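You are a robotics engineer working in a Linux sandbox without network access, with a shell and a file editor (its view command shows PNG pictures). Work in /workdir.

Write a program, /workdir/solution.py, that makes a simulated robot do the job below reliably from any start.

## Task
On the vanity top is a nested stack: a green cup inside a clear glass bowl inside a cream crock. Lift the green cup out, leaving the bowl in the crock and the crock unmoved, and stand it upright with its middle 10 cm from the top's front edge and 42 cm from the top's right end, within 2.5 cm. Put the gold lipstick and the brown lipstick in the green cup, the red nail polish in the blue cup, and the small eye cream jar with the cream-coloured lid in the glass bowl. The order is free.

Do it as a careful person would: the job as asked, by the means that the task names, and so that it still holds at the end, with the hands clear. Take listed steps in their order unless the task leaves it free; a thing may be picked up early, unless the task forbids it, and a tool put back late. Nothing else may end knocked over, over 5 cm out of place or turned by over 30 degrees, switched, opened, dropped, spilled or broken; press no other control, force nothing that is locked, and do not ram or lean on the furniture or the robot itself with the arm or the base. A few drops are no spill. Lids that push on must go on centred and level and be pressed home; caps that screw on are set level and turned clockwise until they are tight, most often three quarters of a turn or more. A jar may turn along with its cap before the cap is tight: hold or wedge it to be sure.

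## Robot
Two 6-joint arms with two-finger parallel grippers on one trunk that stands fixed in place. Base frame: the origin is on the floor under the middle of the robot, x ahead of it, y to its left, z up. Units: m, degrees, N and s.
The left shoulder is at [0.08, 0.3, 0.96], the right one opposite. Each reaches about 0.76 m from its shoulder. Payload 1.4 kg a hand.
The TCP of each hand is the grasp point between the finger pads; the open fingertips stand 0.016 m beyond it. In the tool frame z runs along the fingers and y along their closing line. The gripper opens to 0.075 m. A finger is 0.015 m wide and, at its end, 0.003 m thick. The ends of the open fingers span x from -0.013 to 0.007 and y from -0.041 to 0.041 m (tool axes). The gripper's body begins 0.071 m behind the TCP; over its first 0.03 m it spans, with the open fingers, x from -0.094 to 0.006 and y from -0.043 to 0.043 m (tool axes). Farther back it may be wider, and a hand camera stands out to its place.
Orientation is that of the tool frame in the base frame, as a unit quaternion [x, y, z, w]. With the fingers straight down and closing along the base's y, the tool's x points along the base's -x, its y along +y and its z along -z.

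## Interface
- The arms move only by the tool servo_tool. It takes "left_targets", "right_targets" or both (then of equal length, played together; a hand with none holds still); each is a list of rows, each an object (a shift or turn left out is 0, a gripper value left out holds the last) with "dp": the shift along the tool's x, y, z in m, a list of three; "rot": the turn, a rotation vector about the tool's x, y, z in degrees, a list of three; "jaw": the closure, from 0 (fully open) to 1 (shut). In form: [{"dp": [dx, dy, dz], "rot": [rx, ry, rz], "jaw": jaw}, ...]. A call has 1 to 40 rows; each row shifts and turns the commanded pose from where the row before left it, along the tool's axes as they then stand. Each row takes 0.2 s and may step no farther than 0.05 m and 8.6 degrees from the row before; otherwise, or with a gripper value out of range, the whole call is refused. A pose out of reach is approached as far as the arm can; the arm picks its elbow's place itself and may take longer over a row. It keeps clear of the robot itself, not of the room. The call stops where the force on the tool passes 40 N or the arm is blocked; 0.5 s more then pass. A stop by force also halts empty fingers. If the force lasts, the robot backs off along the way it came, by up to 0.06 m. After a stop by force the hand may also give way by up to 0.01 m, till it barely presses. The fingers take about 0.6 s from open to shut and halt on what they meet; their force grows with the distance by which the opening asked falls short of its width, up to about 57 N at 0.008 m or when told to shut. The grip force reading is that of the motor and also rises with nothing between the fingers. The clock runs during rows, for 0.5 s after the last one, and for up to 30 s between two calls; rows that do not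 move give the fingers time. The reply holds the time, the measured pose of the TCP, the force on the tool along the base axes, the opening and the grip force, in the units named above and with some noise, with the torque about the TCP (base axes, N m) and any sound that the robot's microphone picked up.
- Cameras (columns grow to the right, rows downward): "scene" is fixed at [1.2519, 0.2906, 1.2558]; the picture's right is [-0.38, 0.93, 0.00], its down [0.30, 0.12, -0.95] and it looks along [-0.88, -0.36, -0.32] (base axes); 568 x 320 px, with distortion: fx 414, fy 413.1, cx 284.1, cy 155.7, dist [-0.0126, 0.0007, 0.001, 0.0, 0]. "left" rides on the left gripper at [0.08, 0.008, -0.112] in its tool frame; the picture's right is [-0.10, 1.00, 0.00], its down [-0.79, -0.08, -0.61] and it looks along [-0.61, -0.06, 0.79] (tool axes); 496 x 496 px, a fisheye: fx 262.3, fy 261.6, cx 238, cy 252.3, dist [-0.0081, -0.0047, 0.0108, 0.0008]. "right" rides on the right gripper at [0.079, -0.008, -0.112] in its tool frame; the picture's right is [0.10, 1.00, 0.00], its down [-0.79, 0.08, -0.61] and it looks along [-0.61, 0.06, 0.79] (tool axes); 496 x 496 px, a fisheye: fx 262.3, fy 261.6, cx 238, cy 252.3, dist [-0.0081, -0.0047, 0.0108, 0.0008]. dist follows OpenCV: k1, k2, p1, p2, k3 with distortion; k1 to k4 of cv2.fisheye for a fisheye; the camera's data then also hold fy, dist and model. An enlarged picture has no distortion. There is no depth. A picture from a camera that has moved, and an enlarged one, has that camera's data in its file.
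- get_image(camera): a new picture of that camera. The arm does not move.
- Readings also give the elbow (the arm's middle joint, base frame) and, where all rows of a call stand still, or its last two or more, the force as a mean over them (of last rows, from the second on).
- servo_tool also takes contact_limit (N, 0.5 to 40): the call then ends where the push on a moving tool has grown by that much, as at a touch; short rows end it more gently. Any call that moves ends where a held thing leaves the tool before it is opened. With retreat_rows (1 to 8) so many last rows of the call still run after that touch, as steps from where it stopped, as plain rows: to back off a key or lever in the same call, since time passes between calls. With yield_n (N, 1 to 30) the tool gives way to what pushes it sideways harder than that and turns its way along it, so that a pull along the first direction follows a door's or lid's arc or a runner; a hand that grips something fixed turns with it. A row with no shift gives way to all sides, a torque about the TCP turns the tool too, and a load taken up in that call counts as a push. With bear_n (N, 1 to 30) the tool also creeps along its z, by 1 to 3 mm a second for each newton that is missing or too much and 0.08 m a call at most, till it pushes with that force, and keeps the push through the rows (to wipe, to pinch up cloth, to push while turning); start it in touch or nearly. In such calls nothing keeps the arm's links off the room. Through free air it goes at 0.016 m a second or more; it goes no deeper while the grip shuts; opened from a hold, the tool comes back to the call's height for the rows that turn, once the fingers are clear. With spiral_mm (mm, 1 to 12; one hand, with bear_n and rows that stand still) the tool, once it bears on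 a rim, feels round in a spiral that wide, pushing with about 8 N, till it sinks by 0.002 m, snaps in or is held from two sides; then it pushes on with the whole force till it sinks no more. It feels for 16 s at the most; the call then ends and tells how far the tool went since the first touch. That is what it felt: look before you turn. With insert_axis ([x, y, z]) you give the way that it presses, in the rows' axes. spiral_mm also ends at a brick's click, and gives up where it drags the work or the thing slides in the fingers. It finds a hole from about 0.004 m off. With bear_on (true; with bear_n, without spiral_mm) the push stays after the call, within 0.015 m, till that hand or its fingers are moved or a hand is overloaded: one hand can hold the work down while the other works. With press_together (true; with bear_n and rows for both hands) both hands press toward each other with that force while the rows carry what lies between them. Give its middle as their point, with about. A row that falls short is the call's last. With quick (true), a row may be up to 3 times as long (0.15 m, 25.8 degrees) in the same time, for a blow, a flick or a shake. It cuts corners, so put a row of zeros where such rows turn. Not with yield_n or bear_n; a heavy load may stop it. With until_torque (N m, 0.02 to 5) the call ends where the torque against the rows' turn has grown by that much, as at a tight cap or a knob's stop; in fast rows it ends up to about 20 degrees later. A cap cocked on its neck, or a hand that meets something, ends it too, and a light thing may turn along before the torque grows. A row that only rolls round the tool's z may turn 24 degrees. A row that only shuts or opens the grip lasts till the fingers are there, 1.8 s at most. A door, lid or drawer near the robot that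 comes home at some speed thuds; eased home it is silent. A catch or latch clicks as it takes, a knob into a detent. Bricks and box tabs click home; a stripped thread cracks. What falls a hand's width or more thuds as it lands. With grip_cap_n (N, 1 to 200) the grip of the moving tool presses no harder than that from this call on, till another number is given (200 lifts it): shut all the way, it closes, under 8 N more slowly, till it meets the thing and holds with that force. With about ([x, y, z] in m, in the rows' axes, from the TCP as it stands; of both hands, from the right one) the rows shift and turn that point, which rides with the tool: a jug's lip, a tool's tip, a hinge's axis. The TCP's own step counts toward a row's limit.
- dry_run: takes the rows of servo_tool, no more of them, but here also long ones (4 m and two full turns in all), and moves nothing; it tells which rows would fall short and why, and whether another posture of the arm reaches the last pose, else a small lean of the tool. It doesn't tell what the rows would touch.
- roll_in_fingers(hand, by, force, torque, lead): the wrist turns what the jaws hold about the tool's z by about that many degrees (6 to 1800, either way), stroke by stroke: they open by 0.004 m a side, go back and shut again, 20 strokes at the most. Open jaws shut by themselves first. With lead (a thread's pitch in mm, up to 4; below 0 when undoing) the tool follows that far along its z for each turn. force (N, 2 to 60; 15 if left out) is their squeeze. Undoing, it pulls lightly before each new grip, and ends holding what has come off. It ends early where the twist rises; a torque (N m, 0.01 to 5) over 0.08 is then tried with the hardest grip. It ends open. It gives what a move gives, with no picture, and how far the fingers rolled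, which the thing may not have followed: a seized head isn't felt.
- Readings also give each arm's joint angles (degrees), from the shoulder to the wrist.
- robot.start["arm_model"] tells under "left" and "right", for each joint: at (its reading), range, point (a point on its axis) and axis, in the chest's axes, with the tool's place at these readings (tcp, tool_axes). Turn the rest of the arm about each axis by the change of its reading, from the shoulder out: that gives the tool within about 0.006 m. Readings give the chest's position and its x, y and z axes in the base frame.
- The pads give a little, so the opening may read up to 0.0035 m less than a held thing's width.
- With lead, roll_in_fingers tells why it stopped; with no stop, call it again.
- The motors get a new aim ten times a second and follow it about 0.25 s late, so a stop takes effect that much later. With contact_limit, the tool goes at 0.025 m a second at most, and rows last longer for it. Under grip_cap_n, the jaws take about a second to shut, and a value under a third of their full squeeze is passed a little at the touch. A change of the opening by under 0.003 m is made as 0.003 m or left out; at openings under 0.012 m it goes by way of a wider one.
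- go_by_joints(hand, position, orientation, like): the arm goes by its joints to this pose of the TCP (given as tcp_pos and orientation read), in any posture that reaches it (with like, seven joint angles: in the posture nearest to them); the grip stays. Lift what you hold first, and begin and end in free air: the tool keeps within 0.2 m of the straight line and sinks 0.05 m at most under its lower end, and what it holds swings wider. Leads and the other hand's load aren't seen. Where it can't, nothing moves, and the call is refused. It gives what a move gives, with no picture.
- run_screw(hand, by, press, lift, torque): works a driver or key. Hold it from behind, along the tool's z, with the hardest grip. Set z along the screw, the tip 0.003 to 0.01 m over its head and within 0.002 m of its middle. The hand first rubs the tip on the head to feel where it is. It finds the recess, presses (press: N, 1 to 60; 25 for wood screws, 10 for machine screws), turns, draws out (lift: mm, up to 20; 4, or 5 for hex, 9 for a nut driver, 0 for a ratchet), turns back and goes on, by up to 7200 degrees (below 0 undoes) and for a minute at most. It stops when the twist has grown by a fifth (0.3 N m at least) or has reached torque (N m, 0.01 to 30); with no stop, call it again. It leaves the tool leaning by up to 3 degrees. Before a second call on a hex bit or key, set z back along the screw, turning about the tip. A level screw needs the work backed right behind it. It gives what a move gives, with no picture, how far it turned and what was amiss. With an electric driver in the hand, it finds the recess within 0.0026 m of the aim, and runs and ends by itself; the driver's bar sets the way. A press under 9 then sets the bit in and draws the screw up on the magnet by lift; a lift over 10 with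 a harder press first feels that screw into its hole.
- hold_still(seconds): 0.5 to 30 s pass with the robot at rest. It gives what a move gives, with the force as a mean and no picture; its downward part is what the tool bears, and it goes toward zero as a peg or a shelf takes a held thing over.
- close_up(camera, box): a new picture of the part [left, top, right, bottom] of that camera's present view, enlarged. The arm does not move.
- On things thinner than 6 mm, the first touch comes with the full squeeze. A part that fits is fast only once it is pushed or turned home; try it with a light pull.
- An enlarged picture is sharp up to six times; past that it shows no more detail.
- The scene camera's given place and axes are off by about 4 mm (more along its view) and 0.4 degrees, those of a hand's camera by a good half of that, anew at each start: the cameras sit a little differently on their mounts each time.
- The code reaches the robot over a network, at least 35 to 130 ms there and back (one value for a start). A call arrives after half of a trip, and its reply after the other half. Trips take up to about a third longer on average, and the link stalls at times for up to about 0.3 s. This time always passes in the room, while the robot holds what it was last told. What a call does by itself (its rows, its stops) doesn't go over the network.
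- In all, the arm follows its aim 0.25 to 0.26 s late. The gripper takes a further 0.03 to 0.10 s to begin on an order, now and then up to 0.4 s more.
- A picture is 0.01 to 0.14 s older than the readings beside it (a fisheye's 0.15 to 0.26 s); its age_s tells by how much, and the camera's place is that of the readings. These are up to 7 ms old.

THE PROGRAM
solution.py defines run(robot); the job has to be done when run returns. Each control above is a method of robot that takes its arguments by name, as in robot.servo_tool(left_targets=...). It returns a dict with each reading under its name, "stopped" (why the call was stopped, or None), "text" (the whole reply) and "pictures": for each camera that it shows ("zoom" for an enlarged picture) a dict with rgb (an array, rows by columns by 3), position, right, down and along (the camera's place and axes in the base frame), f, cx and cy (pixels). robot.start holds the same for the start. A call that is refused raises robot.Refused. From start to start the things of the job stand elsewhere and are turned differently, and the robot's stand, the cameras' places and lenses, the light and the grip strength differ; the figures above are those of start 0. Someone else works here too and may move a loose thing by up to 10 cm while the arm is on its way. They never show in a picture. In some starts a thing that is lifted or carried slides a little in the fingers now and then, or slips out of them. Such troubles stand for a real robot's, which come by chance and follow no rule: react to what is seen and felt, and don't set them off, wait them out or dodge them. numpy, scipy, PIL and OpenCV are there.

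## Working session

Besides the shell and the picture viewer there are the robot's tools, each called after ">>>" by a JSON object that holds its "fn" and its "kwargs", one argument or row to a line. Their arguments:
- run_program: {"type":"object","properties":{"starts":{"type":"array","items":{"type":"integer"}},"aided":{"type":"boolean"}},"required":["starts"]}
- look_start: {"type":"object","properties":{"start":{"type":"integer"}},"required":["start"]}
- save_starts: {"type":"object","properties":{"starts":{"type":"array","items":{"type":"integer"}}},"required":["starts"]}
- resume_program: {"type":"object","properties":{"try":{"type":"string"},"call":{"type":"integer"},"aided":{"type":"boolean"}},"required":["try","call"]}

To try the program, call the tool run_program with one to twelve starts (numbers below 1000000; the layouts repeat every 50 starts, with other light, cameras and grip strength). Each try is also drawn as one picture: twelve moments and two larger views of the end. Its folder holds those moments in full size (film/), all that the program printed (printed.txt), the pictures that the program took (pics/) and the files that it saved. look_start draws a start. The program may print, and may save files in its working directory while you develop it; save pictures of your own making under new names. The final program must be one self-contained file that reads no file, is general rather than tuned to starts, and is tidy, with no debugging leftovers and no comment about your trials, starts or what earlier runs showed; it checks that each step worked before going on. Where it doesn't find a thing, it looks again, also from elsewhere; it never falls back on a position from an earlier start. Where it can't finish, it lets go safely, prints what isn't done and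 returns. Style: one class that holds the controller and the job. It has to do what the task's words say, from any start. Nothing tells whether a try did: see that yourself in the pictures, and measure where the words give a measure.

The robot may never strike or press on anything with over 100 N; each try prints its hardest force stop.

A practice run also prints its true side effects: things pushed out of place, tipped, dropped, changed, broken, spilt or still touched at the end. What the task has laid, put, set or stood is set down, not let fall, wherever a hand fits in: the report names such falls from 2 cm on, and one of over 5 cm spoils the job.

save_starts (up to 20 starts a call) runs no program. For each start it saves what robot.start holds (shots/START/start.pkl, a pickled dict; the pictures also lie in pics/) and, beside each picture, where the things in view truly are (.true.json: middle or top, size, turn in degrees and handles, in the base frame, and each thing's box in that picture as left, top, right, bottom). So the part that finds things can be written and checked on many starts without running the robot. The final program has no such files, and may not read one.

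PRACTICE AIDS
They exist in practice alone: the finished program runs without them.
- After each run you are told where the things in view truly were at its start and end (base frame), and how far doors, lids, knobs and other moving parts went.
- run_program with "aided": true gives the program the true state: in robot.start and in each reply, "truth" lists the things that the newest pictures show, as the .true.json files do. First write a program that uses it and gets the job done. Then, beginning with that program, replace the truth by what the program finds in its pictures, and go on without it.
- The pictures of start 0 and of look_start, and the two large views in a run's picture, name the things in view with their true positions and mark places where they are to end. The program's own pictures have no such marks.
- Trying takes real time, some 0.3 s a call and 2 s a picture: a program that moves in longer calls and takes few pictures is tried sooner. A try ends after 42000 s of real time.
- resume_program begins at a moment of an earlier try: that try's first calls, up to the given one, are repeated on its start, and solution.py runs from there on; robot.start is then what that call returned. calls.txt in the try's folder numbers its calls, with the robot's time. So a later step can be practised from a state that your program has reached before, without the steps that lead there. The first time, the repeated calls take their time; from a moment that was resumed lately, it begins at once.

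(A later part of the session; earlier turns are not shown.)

```bash
cd /workdir/dev; sed -n 1,290p vis.py
```

```text
import itertools
from types import SimpleNamespace as Record

import cv2
import numpy as np
from scipy.spatial.transform import Rotation

UP = np.array([0.0, 0.0, 1.0])
TOP_Z = 0.86
NOSE = 0.022
# sections of a finger in the tool frame: z, x of its slanted back, thickness; its straight face is at FINGER_FACE
FINGER = np.array([(-0.06, -0.075, 0.024), (-0.02, -0.0316, 0.0103), (-0.004, -0.0206, 0.0056), (0.0152, -0.0074, 0.0028)])
FINGER_FACE = 0.006

# hue (degrees), its tolerance and the least saturation, in log chroma against the top's white
PAINTS = {
    "green": (-126, 24, 0.22),
    "blue": (135, 22, 0.25),
    "gold": (-73, 15, 0.33),
    "brown": (-34, 16, 0.18),
    "red": (-4, 14, 0.27),
    "red in blue light": (22, 32, 0.4),
}
# convex parts of each thing, as (height, radius) profiles with their paint
CUP = [(0.0, 0.0262), (0.002, 0.0275), (0.04, 0.0319), (0.095, 0.036)]
STICK = [(0.026, 0.0103), (0.073, 0.0103)]
CROCK = [(0.0, 0.058), (0.004, 0.0615), (0.068, 0.0622), (0.075, 0.0637)]
BOWL_FLOOR = 0.012
SHAPES = {
    "stack": [(CROCK, None), ([(h + BOWL_FLOOR, r) for h, r in CUP], "green")],
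    "green cup": [(CUP, "green")],
    "blue cup": [(CUP, "blue")],
    "crock": [(CROCK, None)],
    "nail polish": [([(0.0, 0.0118), (0.003, 0.0128), (0.028, 0.0142), (0.035, 0.009)], "red"),
                    ([(0.036, 0.0083), (0.070, 0.0066)], None)],
    "gold lipstick": [([(0.0, 0.0098), (0.006, 0.0099)], None), ([(0.0068, 0.0099)] + STICK, "gold")],
    "brown lipstick": [([(0.0, 0.0098)] + STICK, "brown")],
    "jar": [([(0.0, 0.016), (0.002, 0.018), (0.024, 0.018)], None),
            ([(0.026, 0.019), (0.039, 0.019), (0.040, 0.018)], None)],
}
# the floor is where a thing comes to rest, which in the green cup and in the crock's glass bowl is on salt grains
VESSELS = {"green cup": Record(wall=0.003, floor=0.027), "blue cup": Record(wall=0.003, floor=0.004),
           "crock": Record(wall=0.006, floor=0.020), "stack": Record(wall=0.006, floor=0.020)}
LYING = [0.006, 0.006, 0.001, 0.04, 0.04, 0.15]
# what shows of a thing through a vessel's mouth: a round patch of paint, this high over the thing's foot
PATCHES = {"nail polish": Record(paint="red in blue light", radius=0.002, height=0.03),
           "gold lipstick": Record(paint="gold", radius=0.005, height=0.068),
           "brown lipstick": Record(paint="brown", radius=0.005, height=0.068),
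           "jar": Record(paint="bright", radius=0.013, height=0.04)}


def unit(v):
    return v / np.maximum(np.linalg.norm(v, axis=-1, keepdims=True), 1e-12)


def turn(rotvec):
    return cv2.Rodrigues(np.asarray(rotvec, float))[0]


def rotvec_of(rot):
    return Rotation.from_matrix(rot).as_rotvec()


def ramp(x, low, high):
    return np.clip((x - low) / (high - low), 0.0, 1.0)


def make_thing(name, foot, rot=None):
    parts = [Record(h=np.array(p)[:, 0], r=np.array(p)[:, 1], paint=paint) for p, paint in SHAPES[name]]
    return Record(name=name, parts=parts, pos=np.array(foot, float), rot=np.eye(3) if rot is None else rot,
                  height=parts[-1].h[-1], radius=max(p.r.max() for p in parts), trace=trace_solid,
                  within=None, inverted=False, lost=False, sought=0)


def changed(record, **fields):
    return Record(**{**vars(record), **fields})


def other_end_down(thing):
    """The same thing in the same place, described from its other end."""
    parts = [changed(part, h=thing.height - part.h[::-1], r=part.r[::-1]) for part in thing.parts[::-1]]
    return changed(thing, parts=parts, inverted=not thing.inverted,
                   pos=thing.pos + thing.height * thing.rot[:, 2], rot=thing.rot * [1, -1, -1])


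def make_view(picture, camera=None):
    if camera is None:
        axes = np.array([picture["right"], picture["down"], picture["along"]], float).T
        camera = Record(name="camera", pos=np.array(picture["position"], float), rot=Rotation.from_matrix(axes).as_matrix())
    rgb = cv2.GaussianBlur(picture["rgb"].astype(np.float32), (0, 0), 0.7)
    view = Record(camera=camera, rgb=rgb, focal=np.array([picture["f"], picture.get("fy", picture["f"])]),
                  centre=np.array([picture["cx"], picture["cy"]]), dist=picture.get("dist"),
                  fisheye=picture.get("model") == "fisheye", clear=np.ones(rgb.shape[:2], np.uint8))
    if view.fisheye:
        lit = cv2.blur(rgb.max(axis=2), (5, 5)) > 6
        rows, cols = np.indices(lit.shape)
        radius = np.hypot(cols - view.centre[0], rows - view.centre[1])
        view.clear[(radius > 250) & (cv2.erode(lit.astype(np.uint8), np.ones((13, 13))) == 0)] = 0
    return view


def project(view, points):
    d = (points - view.camera.pos) @ view.camera.rot
    xy, z = d[..., :2], d[..., 2:]
    if view.fisheye:
        r = np.maximum(np.linalg.norm(xy, axis=-1, keepdims=True), 1e-9)
        a = np.minimum(np.arctan2(r, z), 1.5)
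        k, s = view.dist, a * a
        xy = xy / r * a * (1 + s * (k[0] + s * (k[1] + s * (k[2] + s * k[3]))))
    else:
        xy = np.clip(xy / np.maximum(z, 1e-3), -2.0, 2.0)
        if view.dist is not None:
            k, s = view.dist, (xy * xy).sum(axis=-1, keepdims=True)
            tangential = np.array([k[3], k[2]])
            xy = xy * (1 + s * (k[0] + s * k[1]) + 2 * (xy @ tangential)[..., None]) + s * tangential
    return xy * view.focal + view.centre


def sample(image, pixels):
    flat = np.asarray(pixels, np.float32).reshape(-1, 2)
    grid = np.full((-(-max(len(flat), 1) // 512) * 512, 2), -9, np.float32)
    grid[:len(flat)] = flat
    values = cv2.remap(image, grid.reshape(-1, 512, 2), None, cv2.INTER_LINEAR)
    return values.reshape(len(grid), -1)[:len(flat)].reshape(pixels.shape[:-1] + image.shape[2:])


def white_of(view, around):
    """The colour of the bare top near `around`."""
    steps = np.linspace(-0.18, 0.18, 25)
    spots = project(view, around + np.array([(x, y, 0.0) for x in steps for y in steps]))
    colours = sample(view.rgb, spots)[sample(view.clear, spots) > 0]
    if len(colours) < 30:
        colours = view.rgb[::8, ::8].reshape(-1, 3)
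    light = colours.mean(axis=1)
    low, high = np.percentile(light, [60, 92])
    return np.median(colours[(light >= low) & (light <= high)], axis=0)


def balance(view, white):
    """Express the picture against the top's white, as tones for edges and as a likelihood of each paint."""
    ratio = (view.rgb + 4) / (white + 4)
    smooth = cv2.GaussianBlur(ratio, (0, 0), 0.6)
    red, blue = np.log(smooth[..., 0] / smooth[..., 1]), np.log(smooth[..., 2] / smooth[..., 1])
    light = ratio.mean(axis=2)
    hue, saturation = np.degrees(np.arctan2(blue, red)), np.hypot(red, blue)
    view.tone = np.dstack([light, 2.5 * (ratio[..., 0] - light), 2.5 * (ratio[..., 2] - light)]).astype(np.float32)
    view.paint = {"pale": ramp(light, 0.4, 0.6) * ramp(saturation, 0.25, 0.15),
                  "bright": ramp(light, 0.65, 0.8) * ramp(saturation, 0.3, 0.2),
                  "dark": ramp(light, 0.55, 0.4) * ramp(saturation, 0.3, 0.2)}
    for paint, (middle, tolerance, least) in PAINTS.items():
        off = np.abs((hue - middle + 180) % 360 - 180)
        match = ramp(off, 1.2 * tolerance, 0.8 * tolerance) * ramp(saturation, 0.8 * least, 1.2 * least)
        view.paint[paint] = (match * ramp(light, 0.05, 0.09)).astype(np.float32)


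def outline(thing, part, eye, spacing):
    """Points and tangents of a convex part's contour as seen from `eye`, and which belong to its near rim."""
    axis = thing.rot[:, 2]
    height = (eye - thing.pos) @ axis
    out = eye - thing.pos - height * axis + 1e-7 * thing.rot[:, 0]
    away = np.linalg.norm(out)
    e1 = out / away
    e2 = np.cross(axis, e1)
    h, r = part.h, part.r
    slope = np.diff(r) / np.diff(h)
    facing = np.arccos(np.clip((r[:-1] + slope * (height - h[:-1])) / away, -1, 1))
    facing = np.r_[np.pi * (height < h[0]), facing, np.pi * (height > h[-1])]
    rows = []
    for k in range(len(h)):
        low, high = sorted(facing[k:k + 2])
        spans = [(low, high, 0)]
        if k == len(h) - 1 and thing.name in VESSELS:
            spans.append((0.0, low, 1))
        for low, high, rim in spans:
            n = int(round((high - low) * r[k] / spacing))
            rows += [(h[k], r[k], low + (high - low) * (i + 0.5) / n, 0, 0, rim) for i in range(n)]
        if k and 0 < facing[k] < np.pi:
            dh, dr = h[k] - h[k - 1], r[k] - r[k - 1]
            n = int(np.hypot(dh, dr) * away / np.hypot(away, height) / spacing)
            rows += [(h[k] - dh * (i + 0.5) / n, r[k] - dr * (i + 0.5) / n, facing[k], dh, dr, 0) for i in range(n)]
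    rows = np.array(rows).reshape(-1, 6)
    h, r, angle, dh, dr, rim = np.vstack([rows, rows * [1, 1, -1, 1, 1, 1]]).T[:, :, None]
    radial = np.cos(angle) * e1 + np.sin(angle) * e2
    tangents = np.where(dh > 0, dh * axis + dr * radial, np.cross(axis, radial))
    return thing.pos + h * axis + r * radial, unit(tangents), rim[:, 0] > 0


def hidden_by(thing, part, eye, points, margin):
    """Which points the part hides from `eye`; what lies in a vessel is seen through its mouth."""
    local, start = (points - thing.pos) @ thing.rot, (eye - thing.pos) @ thing.rot
    length = np.linalg.norm(local - start, axis=1)
    ray = (local - start) / length[:, None]
    middle = UP * (part.h[0] + part.h[-1]) / 2
    size = np.hypot(part.r.max(), (part.h[-1] - part.h[0]) / 2) + margin
    along = ((middle - start) @ ray.T)[:, None] + np.linspace(-size, size, 17)
    probes = start + ray[:, None] * np.clip(along, 0, length[:, None])[..., None]
    wall = np.interp(probes[..., 2], part.h, part.r) + margin
    inside = (np.hypot(probes[..., 0], probes[..., 1]) < wall) & (probes[..., 2] > part.h[0] - margin)
    hidden = (inside & (probes[..., 2] < part.h[-1] + margin)).any(axis=1)
    if thing.name in VESSELS and start[2] > part.h[-1]:
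        reach = np.clip((part.h[-1] - start[2]) / np.minimum(ray[:, 2], -1e-6), 0, length)
        mouth = np.linalg.norm((start + ray * reach[:, None])[:, :2], axis=1) < part.r[-1] - 0.002 - margin
        hidden &= ~(mouth & (np.hypot(local[:, 0], local[:, 1]) < part.r[-1]))
    return hidden


def in_sight(view, points, owner, others, margin):
    seen = sample(view.clear, project(view, points)) > 0
    for other in others:
        for part in other.parts:
            if part is not owner and seen.any():
                seen[seen] = ~hidden_by(other, part, view.camera.pos, points[seen], margin)
    return seen


def trace_solid(view, thing, others):
    """The visible contour of each part of a thing; seen end on, the far half of a glossy side shows no colour."""
    pixel = np.linalg.norm(thing.pos - view.camera.pos) / view.focal[0]
    for part in thing.parts:
        points, tangents, rim = outline(thing, part, view.camera.pos, max(3 * pixel, thing.height / 25))
        seen = in_sight(view, points, part, others, 1.5 * pixel)
        middle = thing.pos + thing.rot[:, 2] * (part.h[0] + part.h[-1]) / 2
        end_on = unit(view.camera.pos - middle) @ thing.rot[:, 2]
        if part.paint and abs(end_on) > (0.7 if thing.name in VESSELS else 0.85):
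            seen &= (points - middle) @ thing.rot[:, 2] * end_on > 0
        yield Record(points=points[seen], tangents=tangents[seen], rim=rim[seen], middle=middle, paint=part.paint)


def trace_top(view, top, others):
    """The rounded front edge and right end of the top, whose corner is the origin of its frame."""
    eye = (view.camera.pos - top.pos) @ top.rot
    for inward, along, length in ((0, 1, 0.6), (1, 0, 0.35)):
        slant = eye[inward] / eye[2]
        local = np.zeros((40, 3))
        local[:, along] = np.linspace(0.03, length, 40)
        local[:, inward] = min(NOSE * slant, NOSE - 0.003) - 0.0035
        points = top.pos + local @ top.rot.T
        points = points[in_sight(view, points, None, others, 0.012) & (slant > -0.5)]
        yield Record(points=points, tangents=np.tile(top.rot[:, along], (len(points), 1)), paint="pale",
                     rim=np.zeros(len(points), bool), middle=top.pos + top.rot @ [0.15, 0.25, 0.0])


def finger_section(z, side, opening):
    """The four corners of a finger's section at each z of the tool frame."""
    back, thickness = np.interp(z, FINGER[:, 0], FINGER[:, 1]), np.interp(z, FINGER[:, 0], FINGER[:, 2])
    corners = [(x + 0 * z, side * (opening / 2 + y + 0 * z), z) for x in (FINGER_FACE, back) for y in (0.0, thickness)]
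    return np.transpose(corners, (2, 0, 1))


def trace_fingers(view, fingers, others):
    """The silhouettes of both fingertips, in the tool frame."""
    for side in (-1, 1):
        sections = finger_section(np.linspace(-0.02, FINGER[-1, 0], 14), side, fingers.opening)
        tip = np.linspace(sections[-1, 0], sections[-1, 1], 8)[2:6]
        for line in (sections[:-1, 1], sections[:-1, 2], tip):
            yield Record(points=line, tangents=unit(np.gradient(line, axis=0)), rim=np.zeros(len(line), bool),
                         paint="dark", middle=sections[4].mean(axis=0))


def edge_evidence(view, thing, others, reach):
    """For each visible contour point: how strong an edge lies at each offset along its outward normal."""
    offsets = np.arange(-reach - 4, reach + 4.01, 0.5)
    found = []
    for contour in thing.trace(view, thing, others):
        points, rim = contour.points, contour.rim
        if not len(points):
            continue
        at = project(view, points)
        along = unit(project(view, points + 1e-4 * contour.tangents) - at)
        normal = along[:, ::-1] * [1, -1]
        normal *= np.sign(((at - project(view, contour.middle)) * normal).sum(axis=1))[:, None]
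        lines = at[:, None] + offsets[:, None] * normal[:, None]
        tone = sum(sample(view.tone, lines + s * along[:, None]) for s in (-1, 0, 1)) / 3
        change = np.linalg.norm(tone[:, 7:-5] - tone[:, 5:-7], axis=2)
        change /= np.sqrt(np.maximum(tone[:, 6:-6, 0], 0.1))
        weight = (sample(view.clear, lines[:, 6:-6]) > 0) * np.where(rim, 0.4, 1.0)[:, None]
        if contour.paint:
            paint = sample(view.paint[contour.paint], lines)
            weight *= np.where(rim[:, None], paint[:, :-12], paint[:, :-12] * (1.1 - paint[:, 12:])) + 0.08
        gradient = np.stack([((project(view, points + 1e-4 * e) - at) * normal).sum(axis=1) for e in np.eye(3)], 1)
        found.append((points, gradient * 1e4, change, weight, rim))
    if not found:
        return None
    points, gradient, change, weight, rim = (np.concatenate(column) for column in zip(*found))
    before, here, after = change[:, :-2], change[:, 1:-1], change[:, 2:]
    peak = (here >= before) & (here > after)
    where = offsets[7:-7] + 0.25 * (before - after) / np.minimum(before - 2 * here + after, -1e-9) * peak
    strength = peak * weight[:, 1:-1] * here ** 2 / (here ** 2 + 0.035 ** 2)
    return Record(points=points, gradient=gradient, where=where, strength=strength, rim=rim)
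```

```bash
cd /workdir/dev; sed -n 290,556p vis.py
```

```text
def make_belief(*entries):
    """A joint Gaussian belief about bodies: cameras and things (shift and turn) and arms (their errors)."""
    belief = Record(bodies={}, slots={}, covariance=np.zeros((0, 0)))
    for body, spread in entries:
        admit(belief, body, spread)
    return belief


def admit(belief, body, spread, source=None, jacobian=None):
    """Enter a body anew, as uncertain as `spread` on top of what it inherits from `source`."""
    if body.name not in belief.slots:
        belief.slots[body.name] = slice(len(belief.covariance), len(belief.covariance) + len(spread))
        belief.covariance = np.pad(belief.covariance, (0, len(spread)))
    belief.bodies[body.name] = body
    transition = np.eye(len(belief.covariance))
    transition[belief.slots[body.name]] = 0.0
    if source:
        transition[belief.slots[body.name], belief.slots[source.name]] = jacobian
    belief.covariance = transition @ belief.covariance @ transition.T
    loosen(belief, body, spread)


def loosen(belief, body, spread):
    """Add uncertainty, given as deviations or as a covariance."""
    slot, spread = belief.slots[body.name], np.asarray(spread, float)
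    belief.covariance = belief.covariance.copy()
    belief.covariance[slot, slot] += spread if spread.ndim == 2 else np.diag(spread ** 2)


def on_top(spread):
    """Deviations of a pose that can only slide and turn on the top."""
    return [spread, spread, 1e-4, 1e-4, 1e-4, spread / 0.05]


def shift(belief, step):
    for name, body in belief.bodies.items():
        change = step[belief.slots[name]]
        if len(change) == 6:
            body.pos, body.rot = body.pos + change[:3], turn(change[3:]) @ body.rot
        else:
            body.errors = body.errors + change


def fit(views, things, belief, reaches, others=None, first_turn=None):
    """Update the belief till the things' contours lie on the pictures' edges, sought within `reaches` pixels."""
    prior = np.linalg.inv(belief.covariance)
    information, shifted = prior, np.zeros(len(prior))
    if first_turn is not None:
        shifted[belief.slots[views[0].camera.name]][3:] = first_turn
        shift(belief, shifted)
    for reach in reaches:
        blocks = []
        for view in views:
            for thing in things:
                edges = edge_evidence(view, thing, things if others is None else others, reach)
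                if edges is None:
                    continue
                jacobian = np.zeros((len(edges.points), len(prior)))
                for body, sign in ((thing, 1), (view.camera, -1)):
                    if belief.bodies.get(body.name) is body:
                        turning = np.cross(edges.points - body.pos, edges.gradient)
                        jacobian[:, belief.slots[body.name]] = sign * np.c_[edges.gradient, turning]
                share = np.where(edges.rim, 0.3, 1.0) * min(1.0, 25 / len(jacobian))
                blocks.append((jacobian, edges.where, edges.strength, share, 0.0005 * np.linalg.norm(edges.gradient, axis=1)))
        if not blocks:
            break
        jacobian, where, strength, share, roughness = (np.concatenate(column) for column in zip(*blocks))
        step = np.zeros(len(prior))
        for width in np.geomspace(reach / 2, max(reach / 6, 0.8), 5):
            width = np.hypot(width, roughness)
            vote = strength * np.exp(-0.5 * ((where - (jacobian @ step)[:, None]) / width[:, None]) ** 2)
            votes = vote.sum(axis=1)
            target = (vote * where).sum(axis=1) / np.maximum(votes, 1e-9)
            weighted = jacobian.T * (share * votes / (votes + 0.25) / np.maximum(width / 2, np.hypot(0.7, roughness)) ** 2)
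            information = prior + weighted @ jacobian
            step = np.linalg.solve(information, weighted @ target - prior @ shifted)
        shifted += step
        shift(belief, step)
    covariance = np.linalg.inv(information)
    belief.covariance = (covariance + covariance.T) / 2


def box(x, y, z):
    return np.array([(i, j, k) for i in x for j in y for k in z], float)


def hand_solids(opening):
    span = max(opening / 2 + 0.024, 0.047)
    return [*(finger_section(FINGER[:, 0], side, opening).reshape(-1, 3) for side in (-1, 1)),
            box((-0.094, 0.006), (-span, span), (-0.062, -0.085)),
            box((-0.076, -0.012), (-0.032, 0.032), (-0.085, -0.2))]


def mask_solids(view, solids, margin):
    """Mark what convex solids, given by their corners, cover in the picture."""
    mask = np.zeros_like(view.clear)
    for corners in solids:
        share = np.linspace(0, 1, 5)[:, None, None, None]
        points = (share * corners[:, None] + (1 - share) * corners).reshape(-1, 3)
        ahead = unit(points - view.camera.pos) @ view.camera.rot[:, 2] > 0.2
        if ahead.sum() > 2:
            cv2.fillConvexPoly(mask, cv2.convexHull(project(view, points[ahead]).round().astype(np.int32)), 1)
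    view.clear[cv2.dilate(mask, np.ones((2 * margin + 1, 2 * margin + 1))) > 0] = 0


def flank_probes(part, foot, axis, eye, gap):
    """Pairs of points just inside and just outside a part's silhouette, for many poses at once."""
    sight = unit(foot + axis * part.h[-1] / 2 - eye)
    across = unit(np.cross(sight, axis) + 1e-6)
    upward = np.cross(across, sight)
    depth = np.cross(axis, across)
    depth *= np.sign((depth * upward).sum(axis=-1, keepdims=True))
    arc = np.radians([30, 70, 110, 150])
    heights = np.linspace(part.h[0], part.h[-1], 9)[1::2]
    h = np.r_[[part.h[-1]] * 4, [part.h[0]] * 4, heights, heights][:, None]
    angle = np.r_[arc, -arc, [0.0] * 4, [np.pi] * 4][:, None]
    r = np.interp(h, part.h, part.r)
    foot, axis, across, upward, depth = (v[..., None, :] for v in (foot, axis, across, upward, depth))
    points = foot + h * axis + r * (np.cos(angle) * across + np.sin(angle) * depth)
    normals = np.cos(angle) * across + np.sin(angle) * upward
    return points - gap * normals, points + gap * normals


def aim_roughly(view, things, most):
    """The turn of a hand camera, of up to `most` radians, that makes the painted things fall on their colours."""
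    camera = view.camera
    steps = np.linspace(-most, most, 2 * int(most / 0.012) + 1)
    turns = np.array([(a, b, c) for a in steps for b in steps for c in np.linspace(-most, most, 7) * 0.7])
    matrices = Rotation.from_rotvec(turns @ camera.rot.T).as_matrix()
    score = -0.2 * np.linalg.norm(turns, axis=1) / most
    for thing, part in ((thing, part) for thing in things for part in thing.parts):
        if part.paint:
            probes = flank_probes(part, thing.pos, thing.rot[:, 2], camera.pos, 0.6 * part.r.max())
            paint = cv2.GaussianBlur(view.paint[part.paint] * view.clear, (0, 0), 3)
            for points, weight in zip(probes, (1.0, -0.7)):
                points = points[in_sight(view, points, part, [t for t in things if t is not thing], 0.0)]
                turned = (points - camera.pos) @ matrices + camera.pos
                score += weight * sample(paint, project(view, turned)).sum(axis=1) / 16
    return camera.rot @ turns[score.argmax()]


def likeness(view, thing, feet, axes):
    """How well the picture shows the thing's silhouette at each of many poses."""
    eye = view.camera.pos
    gap = max(0.003, 1.5 * np.linalg.norm(feet.mean(axis=0) - eye) / view.focal[0])
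    painted = [part for part in thing.parts if part.paint]
    score = 0.0
    for part in painted or thing.parts:
        inner, outer = (project(view, p) for p in flank_probes(part, feet, axes, eye, gap))
        seen = sample(view.clear, inner) * sample(view.clear, outer)
        if part.paint:
            paint = view.paint[part.paint]
            step = sample(paint, inner) - 0.8 * sample(paint, outer)
        else:
            contrast = np.linalg.norm(sample(view.tone, inner) - sample(view.tone, outer), axis=-1)
            step = np.minimum(contrast / 0.15, 1.0) * (0.3 + 0.7 * sample(view.paint["pale"], inner))
        score = score + (step * seen).mean(axis=-1) / len(painted or thing.parts)
    return score


def agreement(view, thing, others):
    """The share of the thing's contour that is in sight, and the share of that which the picture bears out."""
    edges = edge_evidence(view, thing, others + [thing], 3)
    if edges is None or edges.rim.all():
        return 0.0, 0.0
    pixel = np.linalg.norm(thing.pos - view.camera.pos) / view.focal[0]
    whole = sum((~outline(thing, part, view.camera.pos, max(3 * pixel, thing.height / 25))[2]).sum()
                for part in thing.parts)
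    slack = np.clip(0.001 * np.linalg.norm(edges.gradient, axis=1), 1.2, 3.0)[:, None]
    borne = (edges.strength * (np.abs(edges.where) < slack)).max(axis=1)[~edges.rim]
    return len(borne) / whole, float(np.minimum(borne / 0.6, 1.0).mean())


def find_corner(views, things):
    """The top's corner near the robot: two square edges with the pale top, and the things, between them."""
    middle = np.mean([thing.pos for thing in things], axis=0)
    steps = np.arange(-0.45, 0.45, 0.004)
    flat = np.stack(np.meshgrid(steps, steps, indexing="ij"), axis=-1)
    plane = np.dstack([flat + middle[:2], np.full(flat.shape[:2], TOP_Z - NOSE)])
    spots, slopes = [], []
    for view in views:
        pixels = project(view, plane)
        pale = cv2.GaussianBlur(sample(view.paint["pale"], pixels), (0, 0), 1.0)
        slope = np.stack(np.gradient(pale), axis=-1)
        seen = in_sight(view, plane.reshape(-1, 3), None, things, 0.012).reshape(pale.shape)
        use = (cv2.erode(seen.astype(np.uint8), np.ones((5, 5))) > 0) & (np.linalg.norm(slope, axis=-1) > 0.06)
        spots.append(flat[use])
        slopes.append(slope[use])
    spots, slopes = np.concatenate(spots), np.concatenate(slopes)
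    standing = np.array([thing.pos[:2] for thing in things]) - middle[:2]
    best = (0.0, None, None)
    for yaw in np.radians(np.arange(-95.0, 15.0, 0.5)):
        rot = turn(yaw * UP)
        votes, corner = 1.0, np.array([middle[0], middle[1], TOP_Z])
        for inward in rot.T[:2, :2]:
            weight = (slopes @ inward) * (unit(slopes) @ inward > 0.97)
            counts, bins = np.histogram(spots @ inward, steps, weights=weight)
            counts = np.convolve(counts, [0.7, 1, 0.7], "same") * (bins[1:] < np.sort(standing @ inward)[1])
            votes *= counts.max()
            corner[:2] += inward * (bins[counts.argmax()] + 0.002)
        if votes > best[0]:
            best = (votes, corner, rot)
    return Record(name="top", pos=best[1], rot=best[2], trace=trace_top, parts=[]) if best[0] > 20 else None


def support(views, thing, others):
    """How many whole contours of the thing the views should show, and the share of that which they bear out."""
    seen, borne = np.transpose([agreement(view, thing, others) for view in views])
    return seen.sum(), seen @ borne / max(seen.sum(), 1e-6)


def pointing(axis):
    """The least turn that takes the vertical onto an axis."""
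    return turn(unit(np.cross(UP, axis)) * np.arccos(np.clip(axis[2], -1, 1)))


def resting(thing, spots, lying):
    """Feet and axes of a thing that stands, or lies any way round, with its middle over each spot."""
    if not lying:
        return Record(feet=spots, axes=np.tile(UP, (len(spots), 1)), spread=on_top(0.006))
    h, r = profile(thing)
    foot = np.interp(0.003, h, r)
    yaw = np.radians(np.arange(0, 360, 15))
    axes = unit(np.c_[np.cos(yaw), np.sin(yaw), np.full(len(yaw), (r.max() - foot) / h[r.argmax()])])
    feet = spots[:, None] - axes * [1, 1, 0] * thing.height / 2 + foot * UP
    return Record(feet=feet.reshape(-1, 3), axes=np.tile(axes, (len(spots), 1)), spread=LYING)


def peek(view, name, vessel):
    """Where, in the vessel's frame, the view shows a thing's patch through the mouth, or None."""
    patch, steps = PATCHES[name], np.arange(-0.042, 0.0421, 0.001)
    offsets = box(steps, steps, [VESSELS[vessel.name].floor + patch.height])
    points = carried(pose_of(vessel), offsets)
    seen = in_sight(view, points, None, [vessel], 0.0) & (np.hypot(*offsets[:, :2].T) < vessel.radius + 0.002)
    seen &= unit(view.camera.pos - points)[:, 2] > 0.6
    shown = (sample(view.paint[patch.paint], project(view, points)) * seen).reshape(len(steps), -1)
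    disc = cv2.getStructuringElement(cv2.MORPH_ELLIPSE, (round(2000 * patch.radius) + 1,) * 2)
    cover = cv2.filter2D(shown, -1, disc / disc.sum(), borderType=cv2.BORDER_CONSTANT).ravel()
    return offsets[cover > 0.95 * cover.max()].mean(axis=0) if cover.max() > 0.8 else None


def search(views, model, poses, others):
    """The pose, near any of those given, at which the views best bear a thing out, and how well they do."""
    feet, axes = poses.feet, poses.axes
    for part in model.parts:
        if part.paint:
            middles = feet + axes * (0.15 * part.h[0] + 0.85 * part.h[-1])
            shown = sum(sample(cv2.dilate(view.paint[part.paint], np.ones((5, 5))), project(view, middles)) for view in views)
            feet, axes = feet[shown > 0.4], axes[shown > 0.4]
    best = Record(thing=None, score=0.0, spread=poses.spread)
    if not len(feet):
        return best
    scores = sum(likeness(view, model, feet, axes) for view in views)
    for _ in range(10):
        k = scores.argmax()
        if scores[k] < 0.05:
            break
        thing = changed(model, pos=feet[k], rot=pointing(axes[k]))
        fit(views, [thing], make_belief((thing, poses.spread)), [8, 5, 3, 3], others + [thing])
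        seen, borne = support(views, thing, others)
        score = borne * seen / (seen + 0.1)
        if score > best.score:
            best.thing, best.score = thing, score
        scores[np.linalg.norm(feet + (axes - axes[k]) * model.height - feet[k], axis=1) < 0.01] = 0.0
    return best
```

```bash
cd /workdir/dev; cat mot.py; cat x0.py x1.py; cat fz.py
```

```text
JOINTS = [0, 1, 3, 4, 5, 6]
ELBOW = 2
FRICTION = np.radians([0.17, 0.1, 0.47, 0.42, 0.3, 0.28])
FRICTION_BY_LEVER = np.radians([0.0, 1.1, 0.0, 0.0, 0.0, 0.0])
STIFFNESS = np.array([80.0, 80.0, 80.0, 20.0, 10.0, 10.0])
STOP_MARGIN = np.radians([3, 3, 13, 3, 3, 3])
WIDE = 0.075
WORK_AREA = np.array([(0.28, -0.36, TOP_Z), (0.88, 0.36, TOP_Z)])
CLUTTER = Record(inward=0.38, z=1.15, x=0.72, low=0.1)


def frame(pos=(0.0, 0.0, 0.0), rot=np.eye(3)):
    pos, rot = np.asarray(pos, float), np.asarray(rot, float)
    pose = np.zeros(np.broadcast_shapes(pos.shape[:-1], rot.shape[:-2]) + (4, 4))
    pose[..., :3, :3], pose[..., :3, 3], pose[..., 3, 3] = rot, pos, 1.0
    return pose


def spun(axis, degrees):
    turns = Rotation.from_rotvec(np.outer(np.radians(degrees), np.eye(3)[axis]))
    return frame(rot=turns.as_matrix().reshape(np.shape(degrees) + (3, 3)))


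def carried(pose, points):
    return points @ np.swapaxes(pose[..., :3, :3], -1, -2) + pose[..., None, :3, 3]


def pose_of(body):
    return frame(body.pos, body.rot)


def set_pose(body, pose):
    body.pos, body.rot = pose[:3, 3].copy(), pose[:3, :3].copy()
    return body


def difference(goal, pose):
    """The shift and the turn, in the base frame, that lead from `pose` to `goal`."""
    relative = goal[..., :3, :3] @ np.swapaxes(pose[..., :3, :3], -1, -2)
    return np.concatenate([goal[..., :3, 3] - pose[..., :3, 3], rotvec_of(relative)], axis=-1)


def choices(*values):
    return [column.ravel() for column in np.meshgrid(*values, indexing="ij")]


def make_arm(start, name):
    model, chest = start["arm_model"][name], frame(start["chest position"], np.transpose(start["chest axes"]))
    points = carried(chest, np.array(model["point"])[JOINTS])
    axes = unit(np.array(model["axis"])[JOINTS] @ chest[:3, :3].T)
    twists = np.zeros((6, 4, 4))
    twists[:, :3, :3], twists[:, :3, 3] = np.cross(np.eye(3), axes[:, None]), np.cross(points, axes)
    tool = chest @ frame(model["tcp"], Rotation.from_matrix(np.transpose(model["tool_axes"])).as_matrix())
    low, high = np.radians(model["range"])[JOINTS].T
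    lens_view = make_view(start["pictures"][name])
    lens = np.linalg.inv(tool) @ pose_of(lens_view.camera)
    set_pose(lens_view.camera, frame())
    mask_solids(lens_view, [carried(np.linalg.inv(lens), solid) for solid in hand_solids(WIDE)], 3)
    return Record(name=name, points=points, axes=axes, twists=twists, tool=tool, at=np.radians(model["at"])[JOINTS],
                  low=low + STOP_MARGIN, high=high - STOP_MARGIN, lens=lens, errors=np.zeros(15), held=None,
                  load=0.0, load_doubt=0.0, calibrated=False, lens_view=lens_view)


def chain(arm, angles, true=True):
    """The tool's pose, its Jacobian and the joints' places at these readings: as they truly are, or as read."""
    play, offsets, mounting = np.split(arm.errors * true, [6, 12])
    turned = (angles + play + offsets - arm.at)[..., None, None]
    links = np.eye(4) + np.sin(turned) * arm.twists + (1 - np.cos(turned)) * (arm.twists @ arm.twists)
    links[..., 0, :3, 3] += mounting
    for k in range(1, 6):
        links[..., k, :, :] = links[..., k - 1, :, :] @ links[..., k, :, :]
    tool = links[..., 5, :, :] @ arm.tool
    joints = (links[..., :3, :3] @ arm.points[..., None])[..., 0] + links[..., :3, 3]
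    axes = (links[..., :3, :3] @ arm.axes[..., None])[..., 0]
    jacobian = np.concatenate([np.cross(axes, tool[..., None, :3, 3] - joints), axes], axis=-1)
    return tool, np.swapaxes(jacobian, -1, -2), joints


def tool_of(arm):
    return chain(arm, arm.angles)[0]


def sag(arm, angles):
    """How far each joint has to lead for each newton that the hand carries."""
    return chain(arm, angles)[1][..., 2, :] / STIFFNESS


def friction(arm, angles):
    """How far each joint has to lead before it moves."""
    return FRICTION + FRICTION_BY_LEVER * np.abs(chain(arm, angles)[1][..., 2, :])


def stretch(arm):
    """How far each joint turns for each metre that the arm stretches out."""
    _, jacobian, joints = chain(arm, arm.angles)
    return np.linalg.solve(jacobian.T @ jacobian + 2e-5 * np.eye(6), jacobian[:3].T @ unit(joints[3] - joints[1]))


def parked(arm):
    side = np.sign(arm.points[0, 1])
    return solve(arm, (frame([0.34, 0.39 * side, 1.07]) @ spun(2, 10.0 * side) @ spun(1, 148.0))[None])[0][0]


def solve(arm, poses):
    """Joint readings that truly bring the tool to each pose, and which of the poses they reach."""
    angles = np.tile(np.radians([0.0, 50.0, 70.0, 20.0, 90.0, 0.0]), (len(poses), 1))
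    heading = poses[:, :2, 3] - arm.points[0, :2]
    angles[:, 0] = np.arctan2(heading[:, 1], heading[:, 0]) * arm.axes[0, 2]
    scale, open_ = np.array([1, 1, 1, 0.2, 0.2, 0.2]), np.arange(len(poses))
    for _ in range(14):
        if len(open_):
            tool, jacobian, _ = chain(arm, angles[open_])
            error, jacobian = difference(poses[open_], tool) * scale, jacobian * scale[:, None]
            normal = np.swapaxes(jacobian, 1, 2)
            step = np.linalg.solve(normal @ jacobian + 1e-5 * np.eye(6), normal @ error[..., None])[..., 0]
            step /= np.maximum(np.abs(step).max(axis=1, keepdims=True) / 0.5, 1.0)
            angles[open_] = np.clip(angles[open_] + step, arm.low, arm.high)
            open_ = open_[np.linalg.norm(error, axis=1) > 3e-4]
    return angles, ~np.isin(np.arange(len(poses)), open_)


def reach(arm, pose):
    """Joint readings for a pose, with the fingers leaning as little as it takes to get there."""
    angles, reached = solve(arm, pose @ spun(1, [0, -1, -2, 2, -3, -4, 4, -6, -8]))
    if not reached.any():
        raise RuntimeError(f"the {arm.name} arm can't reach far enough")
    return angles[reached.argmax()]


def hand_spheres(arm, opening):
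    """Spheres (x, y, z, radius) in the tool frame that cover the fingers, the gripper and its camera."""
    depths = FINGER[-1, 0] + (FINGER[0, 0] - FINGER[-1, 0]) * np.linspace(0, 1, 19) ** 1.4
    fingers = [finger_section(depths, side, opening) for side in (-1, 1)]
    groups = [(np.reshape(fingers, (-1, 3)), 0.0),
              (box(np.linspace(-0.082, -0.006, 4), np.linspace(-0.036, 0.036, 5), [-0.074]), 0.013),
              (box([-0.044], [0.0], [-0.11, -0.14, -0.17, -0.2]), 0.034),
              (box(np.linspace(0.0, 0.07, 6), [arm.lens[1, 3] / 2], [-0.116]), 0.008),
              (carried(arm.lens, box([0.0], [0.0], [-0.012])), 0.019)]
    return np.vstack([np.c_[points, np.full(len(points), radius)] for points, radius in groups])


def profile(thing):
    return np.concatenate([part.h for part in thing.parts]), np.concatenate([part.r for part in thing.parts])


def skin(thing):
    """Points on a thing's side, in its own frame."""
    h, angle = choices(np.linspace(0, thing.height, 8), np.radians(np.arange(0, 360, 36)))
    r = np.interp(h, *profile(thing))
    return np.c_[r * np.cos(angle), r * np.sin(angle), h]


def distance(points, thing, solid=False):
    local = (points - thing.pos) @ thing.rot
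    side = np.hypot(local[..., 0], local[..., 1]) - np.interp(local[..., 2], *profile(thing))
    if thing.name in VESSELS and not solid:
        side = np.abs(side + VESSELS[thing.name].wall / 2) - VESSELS[thing.name].wall / 2
    end = np.maximum(-local[..., 2], local[..., 2] - thing.height)
    return np.hypot(np.maximum(side, 0), np.maximum(end, 0)) + np.minimum(np.maximum(side, end), 0)


def clearances(arm, angles, room):
    """How far the arm, and what it holds, stay from the room's things, the top and the clutter at its back."""
    tool, _, joints = chain(arm, angles)
    spheres = hand_spheres(arm, room.opening)
    forearm = joints[..., 3:4, :] + np.linspace(0, 1, 6)[:, None] * (joints[..., 2:3, :] - joints[..., 3:4, :])
    points = np.concatenate([carried(tool, spheres[:, :3]), forearm, carried(tool, room.load)], axis=-2)
    radii = np.r_[spheres[:, 3], [0.04] * 6]
    loaded = np.arange(points.shape[-2]) >= len(radii)
    free = points[..., 2] - room.floor + room.landing * loaded
    if room.top:
        inward = (points - room.top.pos) @ room.top.rot[:, 0]
        free = np.minimum(free, np.maximum(CLUTTER.inward - inward, points[..., 2] - CLUTTER.z))
    else:
        free = np.minimum(free - CLUTTER.low, np.maximum(CLUTTER.x - points[..., 0], points[..., 2] - CLUTTER.z))
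    for thing in room.things:
        free = np.minimum(free, distance(points, thing) + loaded * bool(thing.within))
    return (free[..., :len(radii)] - radii).min(axis=-1), free[..., len(radii):].min(axis=-1, initial=1.0)


def strokes(poses, shifts, leans):
    """Short straight paths from each pose, along which the fingers lean forward by `leans` degrees."""
    share = np.linspace(0, 1, 5)
    return frame(shifts[..., None, :] * share[:, None]) @ poses[:, None] @ spun(1, -np.outer(leans, share))


def rate(arm, paths, room, base):
    """The cost of each path: `base`, plus what its worst moments cost in nearness to joint stops and in tightness."""
    strain, tightness = np.zeros((2, len(paths)))
    for k, stage in enumerate([0, -1] + list(range(1, paths.shape[1] - 1))):
        cost = base + strain + tightness
        live = np.argsort(cost)[:150 if k > 1 else 1500]
        live = live[np.isfinite(cost[live])]
        angles, reached = solve(arm, paths[live, stage])
        live, angles = live[reached], angles[reached]
        strain[np.setdiff1d(np.arange(len(paths)), live)] = np.inf
        slack = np.minimum(angles - arm.low, arm.high - angles)
        slack[:, ELBOW] = 0.6 * (1 - np.cos(slack[:, ELBOW])) - 0.01
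        strain[live] = np.maximum(strain[live], ((0.1 / (slack + 0.04)) ** 2).sum(axis=1))
        hand, load = clearances(arm, angles, room)
        tight = (0.012 / np.maximum(hand, 1e-4)) ** 2 + (0.012 / np.maximum(load + 0.005, 1e-4)) ** 2
        tightness[live] = np.maximum(tightness[live], np.where((hand > 0.002) & (load > -0.002), tight, np.inf))
    return base + strain + tightness


def route(arm, goal, room):
    """Joint waypoints to `goal` by the two detours that keep farthest from everything, or None."""
    ends = []
    rise, back, lean = choices([0.0, 0.03, 0.07, 0.12], [0.0, 0.05, 0.12], [0.0, 14.0])
    for angles in (arm.angles, goal):
        tool = chain(arm, angles)[0]
        outward = unit((tool[:3, 3] - arm.points[0]) * [1, 1, 0])
        vias, reached = solve(arm, frame(rise[:, None] * UP - back[:, None] * outward) @ tool @ spun(1, -lean))
        ends.append(np.vstack([angles, vias[1:][reached[1:]]]))

    def effort(start, end, count):
        share = np.linspace(0, 1, count + 1)[1:, None]
        gap = np.minimum(*clearances(arm, start[..., None, :] + share * (end - start)[..., None, :], room))
        length = np.linalg.norm((end - start) * [0.6, 0.5, 0.4, 0.2, 0.2, 0.1], axis=-1)
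        return length * (1 + ((0.04 / np.maximum(gap, 0.002)) ** 2 + 1e6 * (gap < -0.002)).mean(axis=-1))

    first, second = ends
    cost = effort(first[0], first, 5)[:, None] + effort(first[:, None], second, 14) + effort(second, second[0], 5)
    i, j = np.unravel_index(cost.argmin(), cost.shape)
    return [first[i], second[j], goal] if cost[i, j] < 500 else None


def viewpoint(arm, room, focus, targets, earlier):
    """Joint readings from which the hand's camera looks steeply down on `focus`, with most of `targets` in sight."""
    heading = focus - arm.points[0]
    middle = np.radians([0, 35, 85, 0, 90, 0]) + np.arctan2(heading[1], heading[0]) * arm.axes[0, 2] * np.eye(6)[0]
    angles = middle + np.radians([30, 45, 55, 80, 45, 108]) * np.random.default_rng(len(earlier)).uniform(-1, 1, (30000, 6))
    cameras = chain(arm, angles)[0] @ arm.lens
    eyes = cameras[:, :3, 3]
    around = focus + box((-0.03, 0.03), (-0.03, 0.03), (0.02, 0.09))
    local = (np.vstack([around, targets]) - eyes[:, None]) @ cameras[:, :3, :3]
    shown = sample(cv2.erode(arm.lens_view.clear, np.ones((31, 31)), borderValue=0), project(arm.lens_view, local)) * (local[..., 2] > 0)
    sight = eyes - around.mean(axis=0)
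    score = 5 * shown[:, :8].mean(axis=1) + 2.5 * shown[:, 8:].mean(axis=1) + unit(local[:, :8].mean(axis=1))[:, 2]
    score -= 3 * np.arccos(unit(sight)[:, 2]) + 5 * np.abs(np.linalg.norm(sight, axis=1) - 0.24)
    score -= 0.08 * np.linalg.norm(angles - arm.angles, axis=1)
    for view in earlier:
        score -= 1.5 * ramp(np.linalg.norm(eyes - view.camera.pos, axis=1), 0.15, 0.0)
    best = angles[np.argsort(-score)[:600]]
    return best[np.minimum(clearances(arm, best, changed(room, floor=TOP_Z + 0.09))[0], 0.05).argmax()]
_SN=[]
class Dbg(VanityJob):
    k=0
    def drive(s,arm,path,pace=0.025):
        a0=arm.angles.copy(); super().drive(arm,path,pace)
        t=tool_of(arm); e=difference(t,chain(arm,path[-1])[0])
        say('  drive',s.robot.n,arm.name[0],'err(tool)',mm(e[:3]@t[:3,:3]),'dq',np.degrees(path[-1]-a0).round(1).tolist(),'eq',np.degrees(arm.angles-path[-1]).round(2).tolist(),'load',round(float(arm.load),2),'F',s.robot.last[arm.name+'_wrist_force'])
    def jaws(s,arm,o):
        super().jaws(arm,o); say('  jaws',s.robot.n,round(o,4),'->',arm.opening,s.robot.last[arm.name+'_grasp_force'])
    def settle(s,arm,pose,tolerance=0.0012,nudges=6):
        n=s.robot.n; super().settle(arm,pose,tolerance,nudges); t=tool_of(arm); e=difference(t,pose)
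        say(' settle',s.robot.n-n,mm(e[:3]@t[:3,:3]),np.degrees(e[3:]).round(1))
    def hand_view(s,arm):
        _SN.append((s.k+1,arm.name,s.robot.n,snapshot(s))); l=arm.lens; v=super().hand_view(arm); v.arm=arm; v.before=tool_of(arm)
        if l is not arm.lens: say(' lens',arm.name,mm((arm.lens-l)[:3,3]))
        return v
    def doubt(s,v):
        b=s.missing(); super().doubt(v)
        if b!=s.missing(): say('DOUBT',[n for n in s.missing() if n not in b])
    def scene_view(s):
        _SN.append((s.k+1,'scene',s.robot.n,snapshot(s))); return super().scene_view()
    def register(s,v,roughly=0.0,needed=None):
        ok=super().register(v,roughly,needed); s.k+=1; arm=getattr(v,'arm',None); ex=()
        F=' '.join(f'{n[:5]}:{a:.1f}/{b:.2f}' for n,(a,b) in v.found.items() if a>0.1)
        say('look',s.k,'call',s.robot.n,arm.name if arm else 'scene','ROUGH' if roughly else '','ok' if ok else 'FAIL',F,(needed.name,mm(needed.pos[:2])) if needed else '',*(('jump',mm(difference(tool_of(arm),v.before)[:3])) if arm else ()))
        if arm and arm.held:
            h=arm.grasp.seat; pad=np.linalg.inv(h)@np.r_[arm.grasp.pad,1]
            say('   hold',getattr(v,'hold',None),'pad',mm([np.hypot(*pad[:2]),pad[2]]),'pitch',np.degrees(np.arctan2(-h[0,2],-h[2,2])).round(1),'y',mm(h[1,3]),'centre',mm((tool_of(arm)@h)[:3,3]+(tool_of(arm)@h)[:3,2]*{'nail polish':.018,'jar':.018,'green cup':.048}.get(arm.held.name,.033)),'w',arm.opening)
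            ex=np.vstack([project(v,outline(arm.held,p,v.camera.pos,0.004)[0]) for p in arm.held.parts])
        if s.robot.truth:
            new=[(x['name'][:9],x['centre'],x['tilt']) for x in s.robot.truth if (x['name'] in TN or x['name'] in('lipstick','glass blending bowl')) and (x['name'],x['centre']) not in s.known]
            if new: say('   truth',new)
            s.known+=[(x['name'],x.get('centre')) for x in s.robot.truth]
        cv2.imwrite(f'v{s.k:02d}.jpg',overlay(v,s.landmarks()+([s.top] if s.top else []),ex)[...,::-1]); return ok
    def account(s,views,*a):
        t=time.time(); b=s.missing(); s.entered=[]; super().account(views,*a)
        new=[(n,mm(x.pos),round(float(np.degrees(np.arccos(min(1,x.rot[2,2]))))),x.within,np.round(support(views,x,s.landmarks(n)),2).tolist()) for n,x in s.things.items() if n in s.entered]
        for i,v in enumerate(views[-1:]):
            if new: cv2.imwrite(f'a{s.k:02d}.jpg',overlay(v,[t for t in s.things.values() if not t.lost])[...,::-1])
        if new or s.missing(): say('account',len(views),new,'missing',s.missing(),round(time.time()-t,1),'s')
    def plan_grasp(s,thing,*a):
        t=time.time(); p=super().plan_grasp(thing,*a)
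        if not p: say('PLAN none',thing.name); return p
        say('PLAN',thing.name,p.arm.name,round(p.cost,1),np.array(p.note),round(p.release.cost,1),np.hstack(p.release.note),round(time.time()-t,1),'s'); return p
    def state(s): say('MAP',{n[:5]:mm(t.pos[:2]) for n,t in s.things.items()},'goal',s.top and mm((s.top.pos+s.top.rot@GOAL)[:2]))
    def enter(s,t,sp):
        s.entered=getattr(s,'entered',[])+[t.name]; super().enter(t,sp)
    def attempt(s,step,*a):
        def f(*a):
            try: step(*a)
            except (RuntimeError,s.robot.Refused) as e: say('MISHAP',step.__name__,'call',s.robot.n,e); raise
        return super().attempt(f,*a)
    def carry(s,t):
        s.state(); super().carry(t)
    def search_vessel(s,views,name):
        r=super().search_vessel(views,name)
        if r: say('  within',name,mm(s.things[name].seat[:3,3]),mm(s.things[name].seat[:3,2]*0.07))
        return r
    def way_down(s,arm,place):
        p=s.plan_release(arm,arm.held,np.linalg.inv(arm.grasp.seat),place); say(' way',round(p.cost,1),np.hstack(p.note))
        if not np.isfinite(p.cost): raise RuntimeError('no way down')
        return p
def run(robot):
    j=Dbg(Spy(robot)); j.known=[(x['name'],x.get('centre')) for x in robot.start.get('truth',[])]
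    try:
        j.run(); j.state(); say('DONE',{n:bool(j.done(n)) for n in CHORES})
    except Exception: say(traceback.format_exc())
    pickle.dump((robot.start,_DATA,_SN),open('log.pkl','wb'))
# usage: fz.py "start:event,event" ...
import sys,json,glob,subprocess
order=[];ev=[]
for a in sys.argv[1:]:
    s,e=a.split(':'); T=json.load(open(glob.glob(f'/workdir/shots/{int(s)%50}/pics/*scene.true.json')[0]))['things']
    b=[x for x in T if x['name']=='rinse cup'][0]['centre']; order.append(round(b[0]*1000)*1000+round(-b[1]*1000)); ev.append([x for x in e.split(',') if x])
assert len(set(order))==len(order)
open('x4.py','w').write(f'ORDER={order}\n'+open('x3.py').read().replace('EVENTS_LIST',repr(ev)))
subprocess.run(['./build.sh','x4.py']); print(order)
```

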